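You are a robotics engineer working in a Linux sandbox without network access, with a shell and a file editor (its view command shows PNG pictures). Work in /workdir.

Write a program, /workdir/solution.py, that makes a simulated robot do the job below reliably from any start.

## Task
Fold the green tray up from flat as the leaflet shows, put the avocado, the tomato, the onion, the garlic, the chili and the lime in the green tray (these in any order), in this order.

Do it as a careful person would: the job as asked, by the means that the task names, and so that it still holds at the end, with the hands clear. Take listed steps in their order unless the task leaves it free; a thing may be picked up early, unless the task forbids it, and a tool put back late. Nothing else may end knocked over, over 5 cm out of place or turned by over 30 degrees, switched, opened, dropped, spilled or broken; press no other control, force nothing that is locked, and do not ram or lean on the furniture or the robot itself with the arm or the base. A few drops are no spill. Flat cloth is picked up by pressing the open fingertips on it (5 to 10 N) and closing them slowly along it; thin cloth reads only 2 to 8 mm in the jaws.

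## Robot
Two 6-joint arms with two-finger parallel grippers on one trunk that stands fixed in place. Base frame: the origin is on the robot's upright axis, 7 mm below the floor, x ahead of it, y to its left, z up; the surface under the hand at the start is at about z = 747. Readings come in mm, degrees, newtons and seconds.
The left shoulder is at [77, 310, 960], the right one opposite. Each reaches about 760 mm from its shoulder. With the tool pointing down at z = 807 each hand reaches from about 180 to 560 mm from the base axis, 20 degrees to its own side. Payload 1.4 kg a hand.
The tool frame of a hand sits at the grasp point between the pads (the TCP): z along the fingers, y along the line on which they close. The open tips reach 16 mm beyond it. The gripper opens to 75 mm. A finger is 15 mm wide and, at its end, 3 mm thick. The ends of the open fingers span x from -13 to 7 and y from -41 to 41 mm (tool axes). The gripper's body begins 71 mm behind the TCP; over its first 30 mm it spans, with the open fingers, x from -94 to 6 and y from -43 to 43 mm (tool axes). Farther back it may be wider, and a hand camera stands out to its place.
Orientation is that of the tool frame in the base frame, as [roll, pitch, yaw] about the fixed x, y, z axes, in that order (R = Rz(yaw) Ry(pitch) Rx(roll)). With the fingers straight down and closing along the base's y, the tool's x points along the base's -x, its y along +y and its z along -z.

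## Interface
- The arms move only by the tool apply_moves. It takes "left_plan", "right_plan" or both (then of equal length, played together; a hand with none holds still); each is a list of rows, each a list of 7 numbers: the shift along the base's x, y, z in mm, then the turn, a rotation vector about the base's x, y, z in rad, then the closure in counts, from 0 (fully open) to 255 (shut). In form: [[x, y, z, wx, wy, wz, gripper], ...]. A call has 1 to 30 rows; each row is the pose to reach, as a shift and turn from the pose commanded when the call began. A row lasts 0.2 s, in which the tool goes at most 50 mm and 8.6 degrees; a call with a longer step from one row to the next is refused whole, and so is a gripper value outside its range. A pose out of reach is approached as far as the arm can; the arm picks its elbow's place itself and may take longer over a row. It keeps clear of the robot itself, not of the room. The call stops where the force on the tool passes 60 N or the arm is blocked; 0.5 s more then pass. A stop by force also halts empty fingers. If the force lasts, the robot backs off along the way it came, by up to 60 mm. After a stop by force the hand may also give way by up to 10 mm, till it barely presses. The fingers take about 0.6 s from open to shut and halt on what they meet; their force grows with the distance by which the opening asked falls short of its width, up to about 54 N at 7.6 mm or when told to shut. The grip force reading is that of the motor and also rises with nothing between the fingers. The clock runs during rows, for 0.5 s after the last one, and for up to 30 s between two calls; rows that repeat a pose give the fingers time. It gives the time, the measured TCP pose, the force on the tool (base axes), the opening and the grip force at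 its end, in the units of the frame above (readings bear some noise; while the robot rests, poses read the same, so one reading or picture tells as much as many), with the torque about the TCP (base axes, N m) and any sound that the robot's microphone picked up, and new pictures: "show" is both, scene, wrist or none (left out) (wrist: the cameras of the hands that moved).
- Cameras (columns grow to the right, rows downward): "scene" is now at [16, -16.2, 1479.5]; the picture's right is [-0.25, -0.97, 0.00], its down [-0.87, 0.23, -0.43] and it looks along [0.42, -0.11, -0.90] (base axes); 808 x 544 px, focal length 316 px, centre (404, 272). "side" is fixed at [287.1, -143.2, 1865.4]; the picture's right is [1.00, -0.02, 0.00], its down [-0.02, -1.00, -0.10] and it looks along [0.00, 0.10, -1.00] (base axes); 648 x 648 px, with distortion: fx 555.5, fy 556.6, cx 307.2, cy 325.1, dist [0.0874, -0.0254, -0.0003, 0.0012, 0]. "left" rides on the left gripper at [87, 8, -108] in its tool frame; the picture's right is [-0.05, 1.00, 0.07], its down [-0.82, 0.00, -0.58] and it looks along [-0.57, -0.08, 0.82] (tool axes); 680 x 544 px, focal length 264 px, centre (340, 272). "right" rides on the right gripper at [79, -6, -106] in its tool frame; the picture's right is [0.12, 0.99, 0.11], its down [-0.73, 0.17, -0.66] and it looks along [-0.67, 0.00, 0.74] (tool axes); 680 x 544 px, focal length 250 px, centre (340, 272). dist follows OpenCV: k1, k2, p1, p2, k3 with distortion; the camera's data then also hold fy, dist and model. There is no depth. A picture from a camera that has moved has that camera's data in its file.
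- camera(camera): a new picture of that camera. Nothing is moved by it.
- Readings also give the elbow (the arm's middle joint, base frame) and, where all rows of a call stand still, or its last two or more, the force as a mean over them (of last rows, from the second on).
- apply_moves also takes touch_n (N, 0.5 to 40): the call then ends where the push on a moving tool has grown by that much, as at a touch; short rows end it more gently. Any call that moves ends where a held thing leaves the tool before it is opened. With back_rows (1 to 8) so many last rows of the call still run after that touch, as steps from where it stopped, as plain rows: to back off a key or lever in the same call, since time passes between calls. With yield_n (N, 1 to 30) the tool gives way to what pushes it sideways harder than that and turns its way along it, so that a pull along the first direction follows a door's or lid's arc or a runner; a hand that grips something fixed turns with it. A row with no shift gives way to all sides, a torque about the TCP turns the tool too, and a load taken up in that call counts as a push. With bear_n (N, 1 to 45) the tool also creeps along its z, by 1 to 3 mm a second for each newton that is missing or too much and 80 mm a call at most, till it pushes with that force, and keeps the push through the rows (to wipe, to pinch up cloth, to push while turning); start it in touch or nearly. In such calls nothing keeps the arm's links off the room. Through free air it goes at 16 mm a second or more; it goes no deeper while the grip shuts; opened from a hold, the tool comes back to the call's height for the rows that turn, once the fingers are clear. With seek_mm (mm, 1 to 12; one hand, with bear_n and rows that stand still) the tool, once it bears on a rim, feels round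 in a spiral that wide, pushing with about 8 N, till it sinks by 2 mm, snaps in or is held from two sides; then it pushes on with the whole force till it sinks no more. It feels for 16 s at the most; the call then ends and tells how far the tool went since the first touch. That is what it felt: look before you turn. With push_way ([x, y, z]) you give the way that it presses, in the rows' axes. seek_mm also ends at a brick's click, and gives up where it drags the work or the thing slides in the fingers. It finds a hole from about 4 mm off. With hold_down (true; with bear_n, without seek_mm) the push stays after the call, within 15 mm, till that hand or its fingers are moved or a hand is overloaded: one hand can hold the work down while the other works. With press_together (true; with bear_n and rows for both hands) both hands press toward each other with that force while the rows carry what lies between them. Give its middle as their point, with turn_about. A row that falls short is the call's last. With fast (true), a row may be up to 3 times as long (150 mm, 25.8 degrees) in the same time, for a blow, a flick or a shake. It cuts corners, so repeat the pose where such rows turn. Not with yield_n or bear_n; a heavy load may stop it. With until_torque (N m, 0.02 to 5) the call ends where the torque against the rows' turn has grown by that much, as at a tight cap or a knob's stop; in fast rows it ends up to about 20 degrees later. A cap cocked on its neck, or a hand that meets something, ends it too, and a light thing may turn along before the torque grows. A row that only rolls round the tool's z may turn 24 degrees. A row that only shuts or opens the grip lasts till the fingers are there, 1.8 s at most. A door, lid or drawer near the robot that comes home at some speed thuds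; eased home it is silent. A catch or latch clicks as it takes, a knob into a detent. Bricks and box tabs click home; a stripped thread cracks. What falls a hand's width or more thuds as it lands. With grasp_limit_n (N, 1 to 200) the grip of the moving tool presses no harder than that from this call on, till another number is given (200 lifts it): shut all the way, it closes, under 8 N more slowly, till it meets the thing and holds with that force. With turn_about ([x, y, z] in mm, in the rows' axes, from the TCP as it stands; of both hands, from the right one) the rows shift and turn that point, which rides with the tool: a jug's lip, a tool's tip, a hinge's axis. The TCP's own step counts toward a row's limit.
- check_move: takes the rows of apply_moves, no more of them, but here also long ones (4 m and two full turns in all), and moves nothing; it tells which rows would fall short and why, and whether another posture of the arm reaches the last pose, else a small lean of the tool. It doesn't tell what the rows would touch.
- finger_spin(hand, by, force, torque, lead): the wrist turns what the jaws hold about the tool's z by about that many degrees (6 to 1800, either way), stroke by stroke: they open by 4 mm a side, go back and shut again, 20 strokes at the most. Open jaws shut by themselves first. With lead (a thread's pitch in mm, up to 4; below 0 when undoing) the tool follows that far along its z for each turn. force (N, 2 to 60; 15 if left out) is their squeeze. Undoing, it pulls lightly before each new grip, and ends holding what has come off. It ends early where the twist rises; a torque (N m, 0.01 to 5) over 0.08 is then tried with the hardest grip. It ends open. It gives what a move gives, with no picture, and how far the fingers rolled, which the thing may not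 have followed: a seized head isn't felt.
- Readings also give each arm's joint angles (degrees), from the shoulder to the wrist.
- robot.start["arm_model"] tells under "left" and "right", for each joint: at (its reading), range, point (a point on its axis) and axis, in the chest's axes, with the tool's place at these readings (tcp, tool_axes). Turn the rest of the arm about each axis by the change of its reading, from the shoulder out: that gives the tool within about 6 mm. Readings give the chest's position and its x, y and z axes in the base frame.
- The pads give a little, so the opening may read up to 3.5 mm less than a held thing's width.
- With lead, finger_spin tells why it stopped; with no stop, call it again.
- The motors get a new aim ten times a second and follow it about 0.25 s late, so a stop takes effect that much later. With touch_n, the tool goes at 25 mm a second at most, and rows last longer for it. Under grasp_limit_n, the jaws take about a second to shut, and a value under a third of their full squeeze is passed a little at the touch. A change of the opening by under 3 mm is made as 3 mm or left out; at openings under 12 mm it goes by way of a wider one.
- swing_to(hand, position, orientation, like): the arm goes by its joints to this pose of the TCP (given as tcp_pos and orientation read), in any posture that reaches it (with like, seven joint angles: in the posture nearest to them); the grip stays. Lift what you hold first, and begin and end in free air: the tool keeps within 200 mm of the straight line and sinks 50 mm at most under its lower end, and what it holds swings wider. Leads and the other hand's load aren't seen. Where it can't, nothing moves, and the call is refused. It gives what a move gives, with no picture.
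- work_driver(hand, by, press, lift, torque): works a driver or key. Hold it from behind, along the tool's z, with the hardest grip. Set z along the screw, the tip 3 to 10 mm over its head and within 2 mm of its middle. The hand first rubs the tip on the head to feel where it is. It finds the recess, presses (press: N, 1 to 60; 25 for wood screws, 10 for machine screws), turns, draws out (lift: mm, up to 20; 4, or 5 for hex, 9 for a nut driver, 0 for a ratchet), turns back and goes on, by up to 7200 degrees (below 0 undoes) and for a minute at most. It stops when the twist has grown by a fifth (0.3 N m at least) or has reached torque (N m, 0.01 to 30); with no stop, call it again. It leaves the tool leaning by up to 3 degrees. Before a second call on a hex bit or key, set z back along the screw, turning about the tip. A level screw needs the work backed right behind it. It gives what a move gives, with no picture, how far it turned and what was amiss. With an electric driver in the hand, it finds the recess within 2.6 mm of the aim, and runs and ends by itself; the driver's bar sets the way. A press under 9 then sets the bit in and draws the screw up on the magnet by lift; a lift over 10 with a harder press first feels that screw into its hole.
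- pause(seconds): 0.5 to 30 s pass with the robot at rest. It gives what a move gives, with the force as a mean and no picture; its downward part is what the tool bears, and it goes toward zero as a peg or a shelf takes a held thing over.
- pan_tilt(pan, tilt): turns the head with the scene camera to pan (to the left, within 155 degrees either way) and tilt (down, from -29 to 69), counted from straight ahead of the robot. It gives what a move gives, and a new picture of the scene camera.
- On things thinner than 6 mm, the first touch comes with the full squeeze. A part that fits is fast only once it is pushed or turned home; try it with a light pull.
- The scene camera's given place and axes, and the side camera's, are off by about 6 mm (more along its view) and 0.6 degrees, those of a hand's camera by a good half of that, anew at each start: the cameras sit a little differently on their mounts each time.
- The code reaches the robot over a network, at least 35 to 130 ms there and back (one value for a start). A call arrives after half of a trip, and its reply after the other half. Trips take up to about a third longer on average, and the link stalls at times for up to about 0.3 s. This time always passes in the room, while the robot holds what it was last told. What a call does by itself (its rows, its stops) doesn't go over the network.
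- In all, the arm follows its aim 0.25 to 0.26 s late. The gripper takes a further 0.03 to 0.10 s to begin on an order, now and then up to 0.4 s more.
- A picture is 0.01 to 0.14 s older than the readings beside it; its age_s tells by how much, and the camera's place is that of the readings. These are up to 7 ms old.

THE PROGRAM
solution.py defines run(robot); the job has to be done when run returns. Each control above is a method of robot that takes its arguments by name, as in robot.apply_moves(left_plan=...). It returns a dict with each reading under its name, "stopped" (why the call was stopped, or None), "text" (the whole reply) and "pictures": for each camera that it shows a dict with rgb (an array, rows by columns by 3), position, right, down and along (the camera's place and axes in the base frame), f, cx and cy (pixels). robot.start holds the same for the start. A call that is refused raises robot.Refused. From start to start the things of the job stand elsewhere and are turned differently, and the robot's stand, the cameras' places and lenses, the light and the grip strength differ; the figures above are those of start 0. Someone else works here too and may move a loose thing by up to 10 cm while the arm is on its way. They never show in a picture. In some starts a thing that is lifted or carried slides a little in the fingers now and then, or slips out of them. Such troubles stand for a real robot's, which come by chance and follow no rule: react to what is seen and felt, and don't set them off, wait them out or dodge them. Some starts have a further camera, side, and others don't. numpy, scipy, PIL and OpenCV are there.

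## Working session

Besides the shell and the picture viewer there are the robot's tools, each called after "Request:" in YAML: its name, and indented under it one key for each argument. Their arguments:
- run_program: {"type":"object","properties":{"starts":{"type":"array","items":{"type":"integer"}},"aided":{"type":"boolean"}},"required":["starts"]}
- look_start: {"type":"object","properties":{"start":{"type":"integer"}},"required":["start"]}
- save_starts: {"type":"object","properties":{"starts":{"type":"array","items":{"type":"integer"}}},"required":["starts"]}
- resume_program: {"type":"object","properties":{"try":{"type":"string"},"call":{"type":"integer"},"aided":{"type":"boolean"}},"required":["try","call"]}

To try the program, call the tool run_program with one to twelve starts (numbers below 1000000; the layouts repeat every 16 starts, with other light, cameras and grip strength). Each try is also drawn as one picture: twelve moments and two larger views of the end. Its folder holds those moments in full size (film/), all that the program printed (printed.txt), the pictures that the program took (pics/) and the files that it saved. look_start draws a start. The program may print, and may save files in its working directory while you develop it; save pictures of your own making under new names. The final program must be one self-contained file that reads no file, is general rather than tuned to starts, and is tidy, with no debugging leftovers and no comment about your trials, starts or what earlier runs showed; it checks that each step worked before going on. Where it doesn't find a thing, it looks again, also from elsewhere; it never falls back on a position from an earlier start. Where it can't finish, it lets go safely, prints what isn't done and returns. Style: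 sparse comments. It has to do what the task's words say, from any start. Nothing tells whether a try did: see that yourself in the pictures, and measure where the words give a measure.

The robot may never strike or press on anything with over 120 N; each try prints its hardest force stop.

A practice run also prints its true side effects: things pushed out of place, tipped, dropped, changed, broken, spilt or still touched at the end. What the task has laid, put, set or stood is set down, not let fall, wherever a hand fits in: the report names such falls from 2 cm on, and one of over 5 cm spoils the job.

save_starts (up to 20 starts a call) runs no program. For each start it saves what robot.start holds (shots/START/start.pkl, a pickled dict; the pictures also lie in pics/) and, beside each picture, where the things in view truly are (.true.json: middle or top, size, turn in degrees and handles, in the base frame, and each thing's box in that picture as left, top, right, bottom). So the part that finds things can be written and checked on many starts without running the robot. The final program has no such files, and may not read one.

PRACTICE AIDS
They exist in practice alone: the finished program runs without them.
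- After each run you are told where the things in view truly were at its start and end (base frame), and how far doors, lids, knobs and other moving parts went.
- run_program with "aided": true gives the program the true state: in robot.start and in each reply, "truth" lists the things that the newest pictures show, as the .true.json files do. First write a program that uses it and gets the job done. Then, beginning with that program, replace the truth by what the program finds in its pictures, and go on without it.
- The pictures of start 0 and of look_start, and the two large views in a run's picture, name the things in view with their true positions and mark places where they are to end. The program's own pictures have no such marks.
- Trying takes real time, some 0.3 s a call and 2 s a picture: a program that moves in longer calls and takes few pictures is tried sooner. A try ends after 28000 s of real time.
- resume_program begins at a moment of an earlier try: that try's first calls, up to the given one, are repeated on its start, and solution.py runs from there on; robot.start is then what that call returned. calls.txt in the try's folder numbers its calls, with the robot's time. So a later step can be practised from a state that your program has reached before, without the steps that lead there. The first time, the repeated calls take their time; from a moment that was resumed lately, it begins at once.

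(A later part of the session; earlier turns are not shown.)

View /workdir/view/a.png

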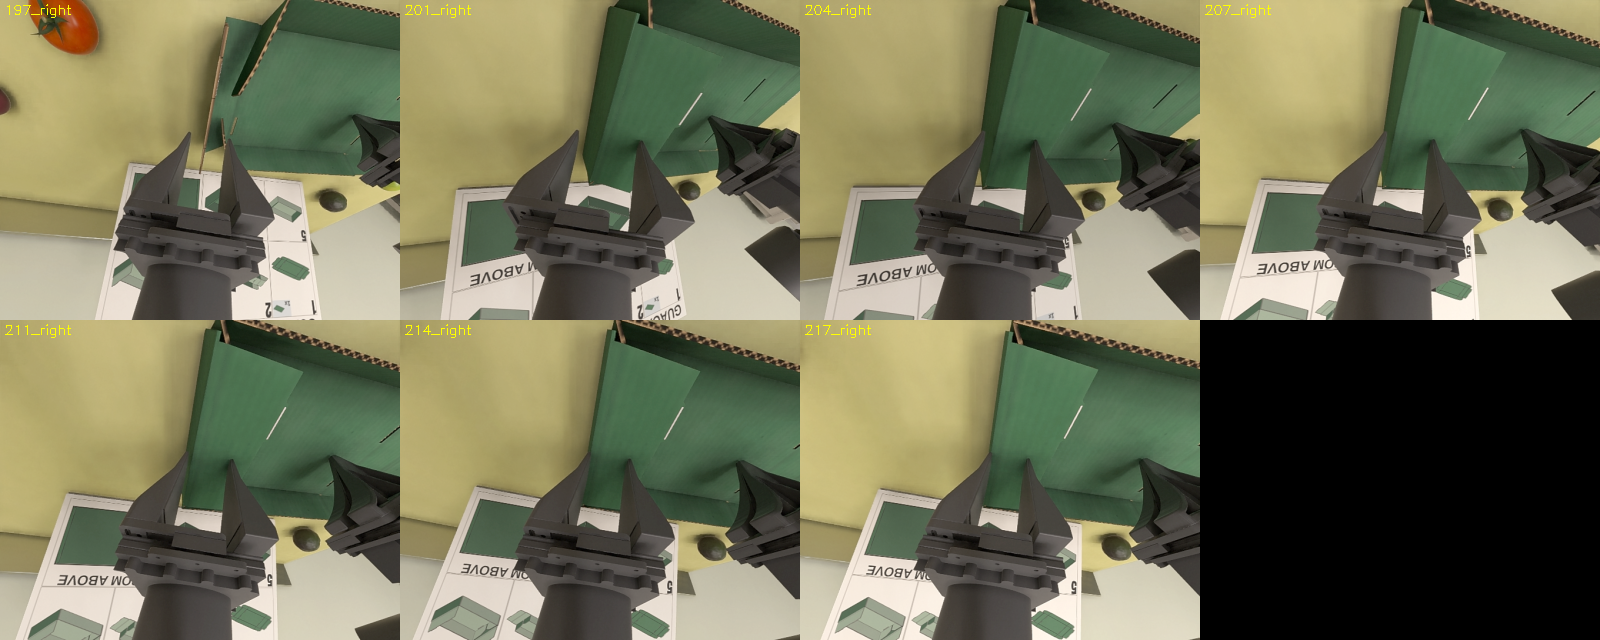

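```bash
cd /workdir/dev; ls; wc -l *.py; cat lib.py
```

```text
calv.py
cam.py
dry.py
e1.py
e10.py
e11.py
e12.py
e13.py
e14.py
e15.py
e16.py
e17.py
e18.py
e19.py
e2.py
e20.py
e21.py
e3.py
e4.py
e5.py
e6.py
e7.py
e8.py
e9.py
last.sh
lg.sh
lib.py
mk.sh
off.py
sheet.py
stiff.py
vis.py
wall.py
   11 calv.py
    8 cam.py
   27 dry.py
   18 e1.py
   22 e10.py
   19 e11.py
   13 e12.py
   18 e13.py
   24 e14.py
   17 e15.py
   22 e16.py
   27 e17.py
    4 e18.py
   28 e19.py
   25 e2.py
    4 e20.py
    3 e21.py
   12 e3.py
   20 e4.py
   21 e5.py
   16 e6.py
   15 e7.py
   11 e8.py
   17 e9.py
  160 lib.py
   17 off.py
   15 sheet.py
   15 stiff.py
  110 vis.py
   53 wall.py
  772 total
import numpy as np, cv2, pickle, time
from scipy.spatial.transform import Rotation as Rot
np.set_printoptions(precision=1, suppress=True, linewidth=200)
HANDS = ('left', 'right')
def unit(v):
    v = np.asarray(v, float); return v / np.linalg.norm(v)
def rz(deg): return Rot.from_euler('z', deg, degrees=True).as_matrix()
def rx(deg): return Rot.from_euler('x', deg, degrees=True).as_matrix()
def ry(deg): return Rot.from_euler('y', deg, degrees=True).as_matrix()
def rot(axis, deg): return Rot.from_rotvec(unit(axis) * np.radians(deg)).as_matrix()
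DOWN = np.diag([-1., 1., -1.])
def frame(z, x=None, y=None):
    z = unit(z)
    if x is not None:
        x = unit(np.asarray(x, float) - z * np.dot(x, z)); y = np.cross(z, x)
    else:
        y = unit(np.asarray(y, float) - z * np.dot(y, z)); x = np.cross(y, z)
    return np.column_stack([x, y, z])
LIM = np.array([[-148, 173], [-88, 118], [2, 175], [-88, 88], [2, 178], [-118, 118]], float)
def ik(hand, p, R):
    s = 1 if hand == 'left' else -1
    w = np.asarray(p, float) - 166.3 * R[:, 2] - 44.5 * R[:, 0] - [60, 300 * s, 960]
    a = np.arctan2(w[1], w[0])
    u = np.array([np.cos(a), np.sin(a), 0]); n = np.array([-u[1], u[0], 0])
    z = R[:, 2]
    pit = np.arctan2(z @ u, z[2])
    if pit < 0: pit += 2 * np.pi
    r = w @ u - 74 * np.sin(pit) - 20; h = w[2] - 74 * np.cos(pit)
    d = np.hypot(r, h); L1, L2 = 264., 252.3
    c = (d * d - L1 * L1 - L2 * L2) / (2 * L1 * L2)
    if abs(c) > 1: return None
    e = np.arccos(c)
    q2 = np.arctan2(r, h) - np.arctan2(L2 * np.sin(e), L1 + L2 * np.cos(e))
    q4 = np.degrees(e) + 13.76; q2 = np.degrees(q2)
    q5 = np.degrees(pit) - q2 - q4
    q6 = 90 + s * np.degrees(np.arcsin(z @ n))
    a6 = -np.cos(pit) * u + np.array([0, 0, np.sin(pit)])
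    q7 = s * np.degrees(np.arctan2(-R[:, 1] @ a6, -R[:, 0] @ a6))
    return np.array([-s * np.degrees(a), q2, q4, q5, q6, q7])
def fk(hand, q):
    s = 1 if hand == 'left' else -1
    a = -s * np.radians(q[0]); u = np.array([np.cos(a), np.sin(a), 0]); n = np.array([-u[1], u[0], 0]); up = np.array([0, 0, 1.])
    way = lambda d: u * np.sin(np.radians(d)) + up * np.cos(np.radians(d))
    p1 = np.array([60, 300. * s, 960]); p2 = p1 + 20 * u; p3 = p2 + 264 * way(q[1]); p4 = p3 + 252.3 * way(q[1] + q[2] - 13.76)
    pit = q[1] + q[2] + q[3]; w = p4 + 74 * way(pit); a6 = way(pit - 90)
    z = way(pit) * np.sin(np.radians(q[4])) - s * n * np.cos(np.radians(q[4]))
    R = frame(z, x=-a6) @ rz(-s * q[5])
    return w + 166.3 * z + 44.5 * R[:, 0], R, np.array([p1, p2, p3, p4, w, w]), np.array([-s * up, n, n, n, s * a6, -s * z])
def jac(hand, q, point=None):
    p, R, P, A = fk(hand, q)
    return np.vstack([np.cross(A, (p if point is None else point) - P).T / 1000, A.T])
KJ = np.array([250, 250, 250, 14, 14, 10.])
def loaded(hand, p, R, point, F):
    q = ik(hand, p, R)
    if q is None: return p, R
    return fk(hand, q + np.degrees(jac(hand, q, point)[:3].T @ F / KJ))[:2]
def margin(hand, p, R):
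    q = ik(hand, p, R)
    if q is None: return -99.
    m = np.minimum(q - LIM[:, 0], LIM[:, 1] - q); m[2] = min(m[2], q[2] - 14)
    return float(m.min())
_log = None
def log(*a):
    global _log
    if _log is None: _log = open('log.txt', 'a')
    print(*a, file=_log, flush=True)
SHORT = {'front wall': 'F', 'back wall': 'B', 'left front ear': 'lf', 'left back ear': 'lb', 'right front ear': 'rf', 'right back ear': 'rb',
         'left outer wall': 'Lo', 'left wall top': 'Lt', 'left inner wall': 'Li', 'right outer wall': 'Ro', 'right wall top': 'Rt', 'right inner wall': 'Ri'}
class Bot:
    def __init__(self, robot):
        self.robot = robot; self.r = robot.start; self.n = 0
        self.cmd = {h: self.pose(h) for h in HANDS}
        self.grip = {h: float(np.clip(255 * (1 - self.r[h + '_grip_width'] / 75), 0, 255)) for h in HANDS}
        self.truth = {}; self.note(robot.start); self.corr = {}
        import glob
        for f in sorted(glob.glob('/workdir/runs/*/state.pk'))[::-1] if self.r['time_s'] else []:
            with open(f, 'rb') as fh:
                try:
                    while True:
                        k, st = pickle.load(fh)
                        if k == self.key(): self.cmd, self.grip, self.truth, self.corr = st; log('resumed', f); return
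                except EOFError: pass
    def key(self): return (round(self.r['time_s']), [round(v) for h in HANDS for v in self.r[h + '_tcp_pos']])
    def note(self, r):
        self.seen = {t['name'].replace('green tray ', ''): t for t in r.get('truth', [])}
        self.truth.update(self.seen)
    def call(self, name, **kw):
        self.n += 1
        with open('state.pk', 'ab') as f: pickle.dump((self.key(), (self.cmd, self.grip, self.truth, self.corr)), f)
        r = getattr(self.robot, name)(**kw)
        if 'time_s' in r: self.r = r
        self.note(r)
        extra = [l for l in r['text'].split('\n') if not l.startswith(('left_', 'right_', 'chest', 'head', 'time_s', 'left joints', 'right joints', 'taken', 'stops so far'))]
        if extra: log('  #%d' % self.n, ' | '.join(extra).replace('the force on the tool changed by as much as was asked; the commanded pose now lies on the row\'s line, as far along as the tool got','touch').replace('out of reach, approached as far as the arm can','OOR')[:200])
        return r
    def pose(self, h):
        return np.array(self.r[h + '_tcp_pos'], float), Rot.from_euler('xyz', self.r[h + '_orientation'], degrees=True).as_matrix()
    def force(self, h): return np.array(self.r.get(h + '_mean force', self.r[h + '_wrist_force']))
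    def swing(self, h, p, R):
        q = ik(h, p, R); kw = {}
        if q is not None: kw['like'] = [q[0], q[1], 0., *q[2:]]
        self.call('swing_to', hand=h, position=[float(v) for v in p], orientation=Rot.from_matrix(R).as_euler('xyz', degrees=True).tolist(), **kw)
        self.cmd[h] = (np.array(p, float), R)
    def interp(self, h, way, step, turn=8.):
        p, R = self.cmd[h]; g = self.grip[h]; out = []
        for w in way:
            p1 = p if w[0] is None else np.asarray(w[0], float); R1 = R if len(w) < 2 or w[1] is None else w[1]
            if len(w) > 2 and w[2] is not None: g = w[2]
            st = w[3] if len(w) > 3 else step
            rv = Rot.from_matrix(R1 @ R.T).as_rotvec()
            n = max(1, int(np.ceil(max(np.linalg.norm(p1 - p) / st, np.degrees(np.linalg.norm(rv)) / turn))))
            out += [(p + (p1 - p) * k / n, Rot.from_rotvec(rv * k / n).as_matrix() @ R, g) for k in range(1, n + 1)]
            p, R = p1, R1
        return out
    def move(self, ways, step=30., turn=8., **kw):
        P = {h: self.interp(h, w, step, turn) for h, w in ways.items()}
        n = max(len(v) for v in P.values())
        for h in P:
            P[h] += [P[h][-1]] * (n - len(P[h]))
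            m = min(margin(h, p, R) for p, R, g in P[h])
            if m < 0: log('  !! margin', h, m)
        for i in range(0, n, 30):
            plans = {}
            for h in P:
                p0, R0 = self.cmd[h]
                plans[h + '_plan'] = [[*map(float, p - p0), *map(float, Rot.from_matrix(R @ R0.T).as_rotvec()), float(g)] for p, R, g in P[h][i:i + 30]]
            r = self.call('apply_moves', **plans, **kw)
            for h in P:
                seg = P[h][i:i + 30]
                if r['stopped']:
                    pts = [self.cmd[h]] + [s[:2] for s in seg]; pm = self.pose(h)[0]; best = None
                    for (a, Ra), (b, Rb) in zip(pts, pts[1:]):
                        t = np.clip((pm - a) @ (b - a) / max((b - a) @ (b - a), 1e-9), 0, 1); c = a + t * (b - a)
                        if best is None or np.linalg.norm(c - pm) < best[0]: best = (np.linalg.norm(c - pm), c, Rb if t > .5 else Ra)
                    self.cmd[h] = best[1:]
                elif h + ' hand out of reach' in r['text']: self.cmd[h] = self.pose(h)
                else: self.cmd[h] = seg[-1][:2]
                self.grip[h] = seg[-1][2]
            if r['stopped']: break
        return r
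    def go(self, h, p=None, R=None, g=None, **kw): return self.move({h: [(p, R, g)]}, **kw)
    def rel(self, h, d, **kw): return self.go(h, self.cmd[h][0] + d, **kw)
    def pic(self, cam, name=None):
        r = self.call('camera', camera=cam); p = self.last = r['pictures'][cam]
        if name: pickle.dump((p, {k: v for k, v in self.r.items() if k != 'pictures'}, self.seen), open(name + '.pkl', 'wb'))
        return p
    def tray(self):
        t = self.truth['green tray']; yaw = (t['yaw'] + 180) % 180 - 90
        return np.array([*t['centre'][:2], t['foot_top_z'][0]], float), rz(yaw)
    def state(self, tag, cams=('side',)):
        seen = {}
        for c in cams: self.pic(c); seen.update(self.seen)
        t = self.truth['green tray']
        log('#%d %s:' % (self.n, tag), ' '.join('%s=%.0f' % (v, seen[k]['now']) for k, v in SHORT.items() if k in seen and abs(seen[k]['now']) > .4), '| tray', t['centre'], t['yaw'], t['tilt'])
    def show(self, h, tag=''):
        p, R = self.pose(h)
        with open('stiff.pk', 'ab') as f: pickle.dump((h, self.cmd[h], (p, R), self.force(h), self.r[h + '_moment'], self.r[h + '_joint angles']), f)
        log('   #%d %s %s at' % (self.n, tag, h), p, 'cmd-meas', self.cmd[h][0] - p, 'rot', np.degrees(Rot.from_matrix(self.cmd[h][1] @ R.T).as_rotvec()), 'F', self.force(h), 'w', self.r[h + '_grip_width'])
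    def park(self, hands=HANDS):
        self.move({h: [([300, 480 if h == 'left' else -480, 960], DOWN)] for h in hands}, step=45)
```

```bash
cd /workdir/dev; cat vis.py; cat wall.py; cat e20.py e21.py; cat mk.sh lg.sh last.sh
```

```text
def project(pic, P, pose=None):
    c, R = pose or cam_pose(pic)
    d = (np.asarray(P, float) - c) @ R
    z = np.maximum(d[..., 2], 1e-3); x = d[..., 0] / z; y = d[..., 1] / z
    if 'dist' in pic:
        k1, k2, p1, p2, k3 = pic['dist']; r = x * x + y * y; k = 1 + r * (k1 + r * (k2 + r * k3))
        x, y = x * k + 2 * p1 * x * y + p2 * (r + 2 * x * x), y * k + p1 * (r + 2 * y * y) + 2 * p2 * x * y
    return np.stack([pic['f'] * x + pic['cx'] - .5, pic.get('fy', pic['f']) * y + pic['cy'] - .5], -1)
def cam_pose(pic): return np.array(pic['position'], float), Rot.from_matrix(np.column_stack([pic['right'], pic['down'], pic['along']])).as_matrix()
QUAD = [[(140, 0), (140, 130)], [(138.5, 131), (136.5, 160), (133.5, 188), (122.5, 210)], [(120, 211), (94, 211)], [(91, 206), (91, 188)],
        [(84.5, 188), (81.5, 243.5), (64, 243.5)], [(27, 243.5), (0, 243.5)],
        [(29, 123.5), (29, 129.5), (64, 129.5), (64, 123.5), (29, 123.5)]]
def outline(step=3.):
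    P, N, K = [], [], []; k = 0
    for line in QUAD:
        for a, b in zip(line, line[1:]):
            a, b = np.array(a, float), np.array(b, float); L = np.linalg.norm(b - a); d = (b - a) / L; n = max(1, int(round(L / step)) - 1)
            for t in (np.arange(n) + 1) / (n + 1):
                for s in ((1, 1), (1, -1), (-1, 1), (-1, -1)):
                    P.append([*((a + t * (b - a)) * s), 3.]); N.append([d[1] * s[0], -d[0] * s[1], 0]); K.append(k)
            k += 1
    return np.array(P), np.array(N), np.array(K)
def sample(im, uv):
    uv = np.asarray(uv, np.float32)
    return cv2.remap(im, uv.reshape(len(uv), -1, 2), None, cv2.INTER_LINEAR, borderMode=cv2.BORDER_REPLICATE).reshape(uv.shape[:-1] + im.shape[2:])
def greenness(pic, pose):
    rgb = cv2.GaussianBlur(pic['rgb'].astype(np.float32), (0, 0), .7)
    h, w = rgb.shape[:2]
    G = np.array([[x, y, 3.] for x in np.arange(-120, 121, 15) for y in np.arange(-200, 201, 15)])
    uv = project(pic, G, pose); uv = uv[(uv > 0).all(1) & (uv < [w, h]).all(1)]
    ratio = np.log((rgb[..., 1] + 4) / (rgb[..., 0] + 4))
    lead = np.percentile(sample(ratio, uv), 70)
    f = rgb[..., 1] - np.exp(lead - .42) * rgb[..., 0]
    return np.maximum(f / np.percentile(sample(f, uv), 70), -.15)
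def track(pic, pose, model=None, reach=(40, 25, 14, 8, 5, 3, 3), sig=(15., 5.)):
    """pose: the camera in the tray frame"""
    P, N, K = model or outline()
    f = greenness(pic, pose); h, w = f.shape
    c0, R0 = pose; x = np.zeros(6)
    def at(x): return c0 + x[:3], Rot.from_rotvec(np.radians(x[3:])).as_matrix() @ R0
    prior = np.diag([sig[0] ** -2] * 3 + [sig[1] ** -2] * 3)
    for r in reach:
        cur = at(x); uv = project(pic, P, cur)
        t = project(pic, P + .5 * np.cross([0, 0, 1.], N), cur) - uv
        n = np.stack([t[:, 1], -t[:, 0]], 1); n /= np.linalg.norm(n, axis=1, keepdims=True) + 1e-9
        n *= np.sign(np.sum(n * (project(pic, P + .5 * N, cur) - uv), 1))[:, None]
        s = np.arange(-r - 2, r + 2.1, .5)
        prof = sample(f, uv[:, None] + s[None, :, None] * n[:, None])
        drop = prof[:, :-8] - prof[:, 8:]; s = s[4:-4]
        score = drop * (prof[:, 8:] < .45) * (1 - .5 * (s / r) ** 2)
        k = score.argmax(1); i = np.arange(len(P))
        g = np.stack([np.maximum(prof[i, k + j] - prof[i, k + j + 1], 0) for j in range(8)], 1) ** 2
        hit = uv + (s[k] + g @ (np.arange(8) * .5 - 1.75) / (g.sum(1) + 1e-9))[:, None] * n
        ok = (score[i, k] > .3) & ((P - cur[0]) @ cur[1][:, 2] > 20) & (hit > 4).all(1) & (hit < [w - 5, h - 5]).all(1) & (uv > 0).all(1) & (uv < [w, h]).all(1)
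        if ok.sum() < 12: return None
        res = lambda x: np.sum((project(pic, P[ok], at(x)) - hit[ok]) * n[ok], 1)
        for it in range(5):
            e = res(x); J = np.stack([(res(x + d) - e) / .01 for d in np.eye(6) * .01], 1)
            sc = max(.5, r * (.5, .3, .2, .15, .15)[it]); W = 1 / (1 + (e / sc) ** 2) ** 2 / (3 * sc) ** 2
            H = J.T @ (J * W[:, None]) + prior
            x = x - np.linalg.solve(H, J.T @ (W * e) + prior @ x)
    e = res(x)
    return dict(pose=at(x), x=x, H=H, e=e, ok=ok, hit=hit, n=n, good=int((abs(e) < 1).sum()), rms=float(np.median(abs(e))))
def see(b, h, c, T, pic=None, model=None):
    """true tool pose in the tray frame"""
    pic = pic or b.pic(h); cc, Rc = cam_pose(pic); p, R = b.pose(h)
    r = track(pic, (T.T @ (cc - c), T.T @ Rc), model)
    if h in b.corr:
        dp, dR = b.corr[h]; A = R @ dR @ R.T
        for reach in ((25, 14, 8, 5, 3, 3), (8, 5, 3, 3)):
            r2 = track(pic, (T.T @ (p + dp + A @ (cc - p) - c), T.T @ A @ Rc), model, reach, (6., 2.))
            if r2 is not None and (r is None or r2['good'] > r['good']): r = r2
    if r is None: return T.T @ (p - c), T.T @ R, 0
    c1, R1 = r['pose']
    return c1 + R1 @ Rc.T @ (p - cc), R1 @ Rc.T @ R, r['good']
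class Hand:
    """moves a point of the tool in the tray frame, corrected by the last look"""
    def __init__(self, b, h):
        self.b, self.h = b, h; self.tip = np.array([.5, 0, 16]); self.R = DOWN
        self.dp, self.dR = b.corr.get(h, (np.zeros(3), np.eye(3))); self.sync()
    def sync(self): self.c, self.T = self.b.tray()
    def width(self): return self.b.r[self.h + '_grip_width']
    def true(self):
        p, R = self.b.pose(self.h); c, T = self.c, self.T; Q = T.T @ R @ self.dR
        return T.T @ (p + self.dp - c) + Q @ self.tip, Q
    def look(self, tag='', keep=True, model=None):
        b = self.b
        if tag: b.state(tag + ' w%.0f' % self.width(), [self.h])
        else: b.pic(self.h)
        c, T = b.tray(); p, R = b.pose(self.h)
        q, Q, n = see(b, self.h, c, T, b.last, model or flat_parts(b))
        if keep: self.sync()
        if keep and n > 40: self.dp = c + T @ q - p; self.dR = R.T @ T @ Q; b.corr[self.h] = self.dp, self.dR
        with open('cal.pk', 'ab') as f: pickle.dump((self.h, b.r[self.h + '_joint angles'], (p, R), (c + T @ q, T @ Q), n, b.force(self.h), keep), f)
        if tag: log('      tip', q + Q @ self.tip, 'tilt', np.degrees(np.arcsin(Q[2, :2])), n, 'F', T.T @ b.force(self.h))
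        return q + Q @ self.tip
    def way(self, q, F=None, R=None, g=None, step=None):
        if R is not None: self.R = R
        c, T = self.c, self.T; P = c + T @ np.array(q, float) - self.dp; p = P - T @ self.R @ self.tip; R = T @ self.R @ self.dR.T
        if F is not None: p, R = loaded(self.h, p, R, P, T @ np.array(F, float))
        return (p, R, g) if step is None else (p, R, g, step)
    def to(self, q, F=None, R=None, g=None, **kw): return self.b.move({self.h: [self.way(q, F, R, g)]}, **kw)
    def run(self, ways, **kw): return self.b.move({self.h: ways}, **kw)
def flat_parts(b):
    P, N, K = outline(); up = lambda n: abs(b.truth.get(n, {'now': 0})['now']) > .6; ok = np.ones(len(P), bool)
    for s, n in ((1, 'back'), (-1, 'front')):
        if up(n + ' wall'): ok &= ~((K < 6) & (P[:, 0] * s > 0))
    for s, n in ((1, 'left'), (-1, 'right')):
        if up(n + ' outer wall') or up(n + ' wall top'): ok &= ~((K >= 6) & (K < 9) & (P[:, 1] * s > 0))
    return P[ok], N[ok], K[ok]
def wall(b,H,sx,y):
    sh=1 if H.h=='left' else -1; R0=rz(-90*sh)@DOWN; ty=-sx*R0[0,1]; name='back wall' if sx>0 else 'front wall'
    tip=lambda d: np.array([.5,ty*d,16]); roll=lambda a: ry(-sx*a)@R0
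    H.tip=tip(0); H.sync(); H.to([sx*105,y,70],R=roll(-2.3),g=0); H.look()
    for a,G,P,xi in ((18,22,38,68),(30,24,38,68),(45,30,32,74),(45,40,25,76)):
        H.tip=tip(0); H.to([sx*(xi+39.5),y,12],R=roll(-2.3)); H.look(); H.to([sx*(xi+39.5),y,-1],step=5); s=H.look()
        H.tip=tip(22); s=s+[-sx*22,0,.9]
        H.to(s,(0,0,-P),step=8); b.go(H.h,g=255,grasp_limit_n=G)
        assert H.width()>20
        w=H.width(); H.tip=tip(w/2+2); s=s+[sx*(22-w/2-2),0,.5]; F=(-sx*.18*P,0,-P)
        H.run([H.way(s,F,roll(k)) for k in np.linspace(0,a,6)],step=8,turn=3); H.look('roll %d'%a,False)
        if a>40: b.go(H.h,g=255,grasp_limit_n=200)
        H.tip=tip(H.width()/2+2); done=H.width()<6 and a>40
        s=np.array([sx*min(abs(s[0])+w-H.width(),84),s[1],3])
        H.run([H.way(s,(0,0,-P*k/a*.5),roll(k)) for k in np.linspace(a,0 if done else 8,4)]+[H.way(s)],step=15,turn=6)
        if done: b.rel(H.h,[385-b.tray()[0][0],0,0],step=10); b.go(H.h,g=0); b.pic('side'); H.sync(); break
        H.to(s+[0,0,5],g=0)
    H.tip=tip(0); H.to([sx*95,y,80],R=R0); H.look('end')

def hold(b,H,x,y,P=30):
    sh=1 if H.h=='left' else -1
    H.tip=np.array([.5,0,16]); H.sync(); H.to([x,y,110],R=rx(-22*sh)@rz(-90*sh)@DOWN,g=255,grasp_limit_n=10); H.to([x,y,60]); H.look(); H.to([x,y,12]); H.to([x,y,1],step=5); H.at=H.look()
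    H.to(H.at,(0,0,-P),step=8); H.look('hold',False)
def ear(b,H,sx,e1=130):
    sy=1 if H.h=='left' else -1; H.tip=np.array([.5,0,16]); H.sync()
    t=np.radians(b.truth['back wall' if sx>0 else 'front wall']['now'])
    def pt(e,s=52,h=24):
        e=np.radians(e); return np.array([sx*(86.5+h*np.cos(t)-s*np.sin(e)*np.sin(t)),sy*(130+s*np.cos(e)),1.5+h*np.sin(t)+s*np.sin(e)*np.cos(t)])
    H.to(pt(-35)+[0,0,80],R=rx(-20*sy)@rz(-90*sy)@DOWN,g=255,grasp_limit_n=10); H.look(); H.to(pt(-35)+[0,0,8]); H.look('at ear')
    H.run([H.way(pt(e)) for e in np.arange(-20,e1+1,15)],step=10); H.look('pushed',False)
    H.run([H.way(pt(e)) for e in np.arange(e1,40,-15)],step=15); b.rel(H.h,[0,0,70]); b.state('released')

def flap(b,H,x=0):
    sy=1 if H.h=='left' else -1; tip=lambda d: np.array([.5,-sy*d,16]); roll=lambda a: rx(sy*a)@DOWN
    pt=lambda u,z: np.array([x,sy*(133.3-u),z]); fo=lambda u,z: (0,-sy*u,z)
    arc=lambda a,r,d=0: pt(-r*np.cos(np.radians(a)),r*np.sin(np.radians(a))-d)
    H.tip=tip(-18); H.sync(); H.to(pt(-122,30),R=roll(-8),g=133,grasp_limit_n=200); H.look(); H.to(pt(-117,8)); H.to(pt(-117,-2),step=5); z=H.look('plant')[2]
    H.run([H.way(pt(-110,z),fo(7,0),step=8),H.way(pt(-110,z+8),fo(7,0),step=2)]+[H.way(arc(a,110-a/8,-z),fo(5,1),step=5) for a in (12,22,32)]); H.look('lift',False)
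    H.run([H.way(arc(22,110),step=8),H.way(arc(14,125),step=8),H.way(pt(-125,6))]); H.look('rest',False)
    H.run([H.way(pt(-106,6),fo(4,0),step=8)]+[H.way(arc(a,106,18),fo(4,1),step=8) for a in (24,36,48,60)]); H.look('60',False)
    H.run([H.way(arc(a,102,20),fo(4,0),step=8) for a in (75,90)]); H.look('90',False)
    for u,z in ((20,80),(35,75)): H.to(pt(u,z),fo(4,0),step=8); H.look('u%d'%u,False)
    H.run([H.way(pt(0,82)),H.way(pt(-45,72)),H.way(pt(-70,80)),H.way(pt(-75,115))],step=15); H.look('above',False)
def rollover(b,H,x=0):
    sy=1 if H.h=='left' else -1; tip=lambda d: np.array([.5,-sy*d,16]); roll=lambda a: rx(sy*a)@DOWN
    pt=lambda u,z: np.array([x,sy*(133.3-u),z]); fo=lambda u,z: (0,-sy*u,z)
    def way(u,z,w,a,F=(0,0)):
        H.tip=tip(w/2+2); return H.way(pt(u,z),fo(*F),roll(a),255*(1-w/75))
    H.run([way(-70,115,60,-20),way(-65,68,60,-20)])
    H.run([way(-45,68,60,-20),way(-20,76,60,-20,(3,0)),way(10,78,60,-20,(3,0)),way(30,70,60,-20,(4,0))],step=8); H.look('a',False)
    for u,z,w,a in ((36,58,48,-15),(36,50,44,-10),(35,42,42,-5),(31,33,36,0),(25,25,30,0),(15,19,20,0),(9,18,12,0)):
        H.run([way(u,z,w,a,(0,-4))],step=4); b.state('%d,%d'%(u,z),['left','right']); log('      tip',H.true()[0],H.width(),H.T.T@b.force(H.h))
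        if b.force(H.h)[2]>35: break
def run(robot):
    b=Bot(robot); b.pic('side'); R=Hand(b,'right'); L=Hand(b,'left')
    L.to([-4,70,3],R=rx(-22)@rz(-90)@DOWN,step=5); L.to([-4,70,3],(0,-4,-20)); L.look('hold',False)
    flap(b,R); b.state('x',['left'])
def run(robot):
    b=Bot(robot); b.pic('side'); R=Hand(b,'right'); L=Hand(b,'left')
    rollover(b,R)
#!/bin/bash
cat /workdir/dev/lib.py /workdir/dev/vis.py "$@" > /workdir/solution.py
#!/bin/bash
cat ${1:-$(/workdir/dev/last.sh)}/log.txt | sed -z 's/\n      tip/ tip/g' | sed 's/\.0,/,/g; s/\.0\]/]/g; s/  */ /g' | cut -c1-190
#!/bin/bash
ls -d /workdir/runs/* | sort | tail -${1:-1}
```

View /workdir/start0/pics/000_scene.png

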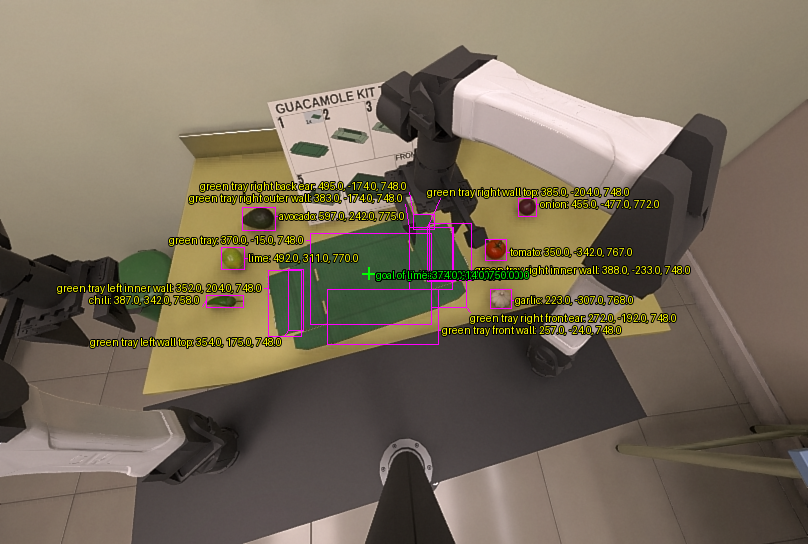

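```bash
cd /workdir; dev/lg.sh runs/040_start0; ls runs/040_start0 runs/040_start0/film; ls view | head -80
```

```text
#4 a w60: B=70 rf=111 rb=109 Ro=91 Rt=55 Ri=4 | tray [380, 1, 748] -84.0 0 tip [ 0.6 -89.9 79.7] tilt [-4.3 20.9] 39 F [-0.4 -2.4 1.3]
#7 36,58: B=77 rf=122 rb=119 Ro=96 Rt=65 Ri=7 | tray [380, 1, 748] -84.0 0 tip [ -0.1 -93.2 62.8] 48.0 [-0.1 -0.9 8. ]
#10 36,50: B=80 rf=124 rb=120 Ro=95 Rt=71 Ri=9 | tray [380, 1, 748] -84.0 0 tip [ -0.9 -92.9 58.4] 44.0 [ 0.7 -2.6 13.8]
#13 35,42: B=82 rf=125 rb=121 Ro=94 Rt=74 Ri=10 | tray [380, 1, 748] -84.0 0 tip [ -2.9 -93.8 54.3] 41.0 [ 1.5 -3.4 25.9]
#16 31,33: B=82 rf=125 rb=121 Ro=93 Rt=76 Ri=10 | tray [380, 1, 748] -84.0 0 tip [ -5.2 -96.3 48.9] 36.2 [ 0.9 -3. 30.7]
#19 25,25: B=83 rf=125 rb=122 Ro=93 Rt=77 Ri=10 | tray [380, 1, 748] -84.0 0 tip [ -5.9 -100.7 47. ] 34.0 [ 3.1 -0.8 45. ]
runs/040_start0:
cal.pk
calls.txt
film
film.png
log.txt
pics
printed.txt
solution.py
state.pk

runs/040_start0/film:
00_193s.png
01_193s.png
02_204s.png
03_204s.png
04_204s.png
05_215s.png
06_215s.png
07_226s.png
08_226s.png
09_226s.png
10_230s.png
11_230s.png
a.png
all0.png
all1.png
blank.png
leaf.png
```

```bash
cd /workdir; ls runs/040_start0/pics; cat dev/sheet.py; python3 -c "
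from PIL import Image
print(Image.open('runs/040_start0/film/08_226s.png').size, Image.open('view/leaf.png').size)"
```

```text
197_right.json
197_right.png
198_side.json
198_side.png
201_right.json
201_right.png
203_left.json
203_left.png
204_right.json
204_right.png
206_left.json
206_left.png
207_right.json
207_right.png
210_left.json
210_left.png
211_right.json
211_right.png
213_left.json
213_left.png
214_right.json
214_right.png
216_left.json
216_left.png
217_right.json
217_right.png
import sys,cv2,numpy as np,os
# sheet.py out cols width [x0,y0,x1,y1] files...
out,cols,w=sys.argv[1],int(sys.argv[2]),int(sys.argv[3]); fs=sys.argv[4:]; crop=None; ims=[]
for f in fs:
    if f=='-': crop=None; continue
    if not f.endswith('.png'): crop=list(map(int,f.split(','))); continue
    im=cv2.imread(f)
    if crop: im=im[crop[1]:crop[3],crop[0]:crop[2]]
    im=cv2.resize(im,(w,int(w*im.shape[0]/im.shape[1])),interpolation=cv2.INTER_CUBIC if w>im.shape[1] else cv2.INTER_AREA)
    im=(255*(im/255.)**0.75).astype(np.uint8)
    cv2.putText(im,os.path.basename(f)[:-4],(4,14),0,.45,(0,255,255),1); ims.append(im)
h=max(i.shape[0] for i in ims)
ims=[np.vstack([i,np.zeros((h-i.shape[0],w,3),np.uint8)]) for i in ims]
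while len(ims)%cols: ims.append(np.zeros_like(ims[0]))
cv2.imwrite('/workdir/view/'+out+'.png',np.vstack([np.hstack(ims[i:i+cols]) for i in range(0,len(ims),cols)]))
(640, 400) (1050, 775)
```

View /workdir/view/leaf.png

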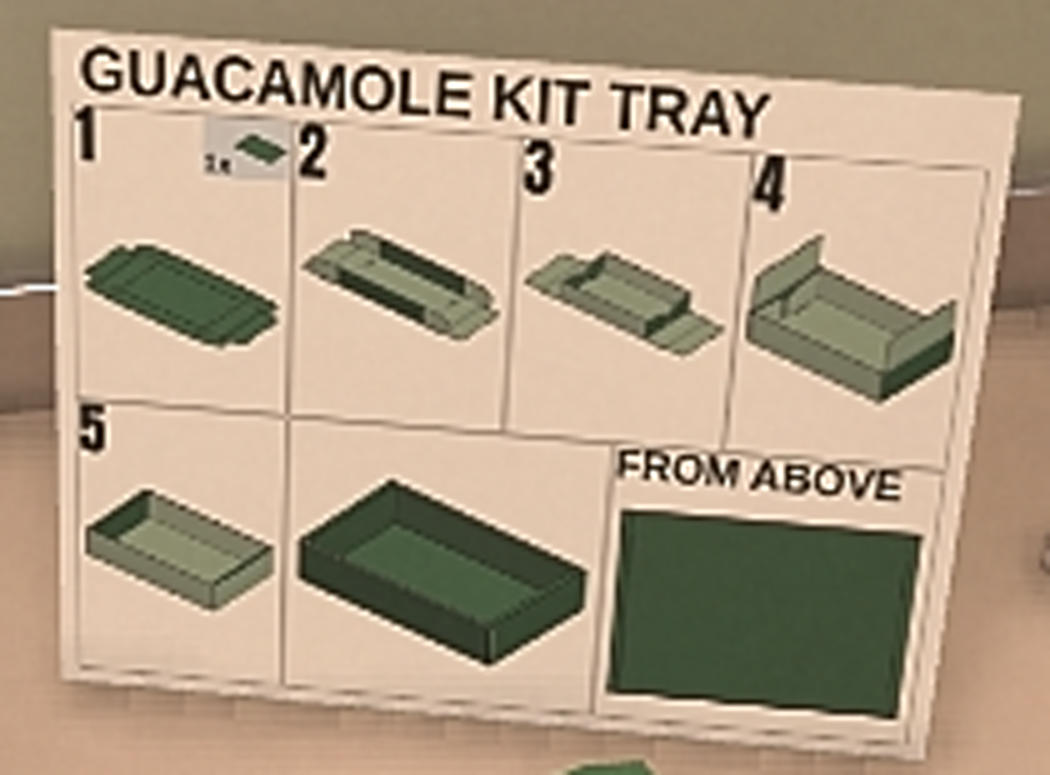

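View /workdir/runs/040_start0/film.png

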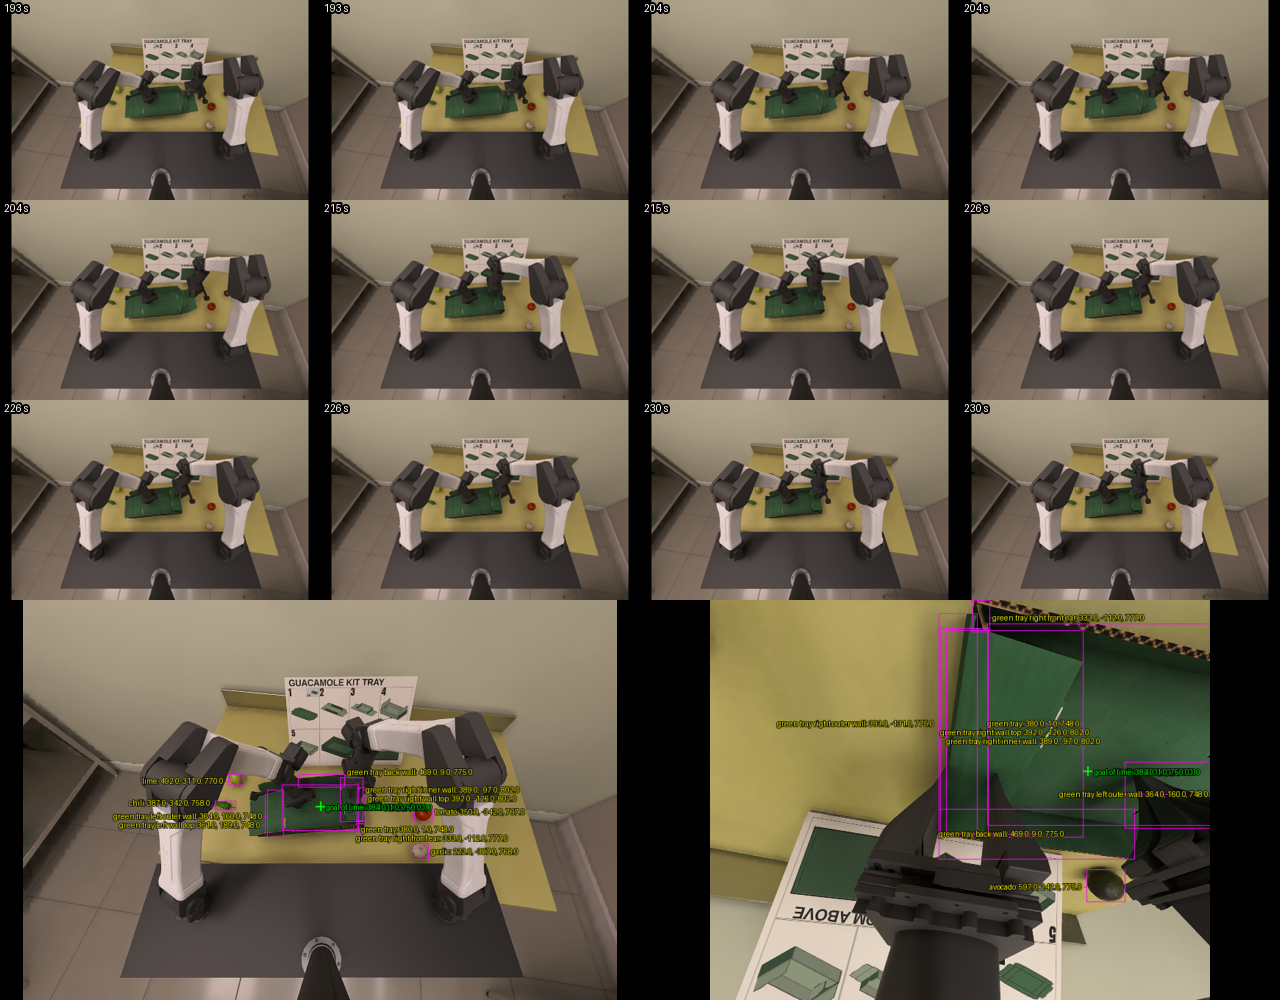

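```bash
cd /workdir; python3 -c "import mujoco" 2>&1; python3 -c "import numba" 2>&1; which gcc g++ cc clang; P=runs/040_start0/pics; python3 dev/sheet.py a 2 680 $P/206_left.png $P/216_left.png $P/207_right.png $P/217_right.png
```

```text
Traceback (most recent call last):
  File "<string>", line 1, in <module>
    import numba
ModuleNotFoundError: No module named 'numba'which: no gcc in (/usr/local/sbin:/usr/local/bin:/usr/sbin:/usr/bin:/sbin:/bin)
which: no g++ in (/usr/local/sbin:/usr/local/bin:/usr/sbin:/usr/bin:/sbin:/bin)
which: no cc in (/usr/local/sbin:/usr/local/bin:/usr/sbin:/usr/bin:/sbin:/bin)
which: no clang in (/usr/local/sbin:/usr/local/bin:/usr/sbin:/usr/bin:/sbin:/bin)
```

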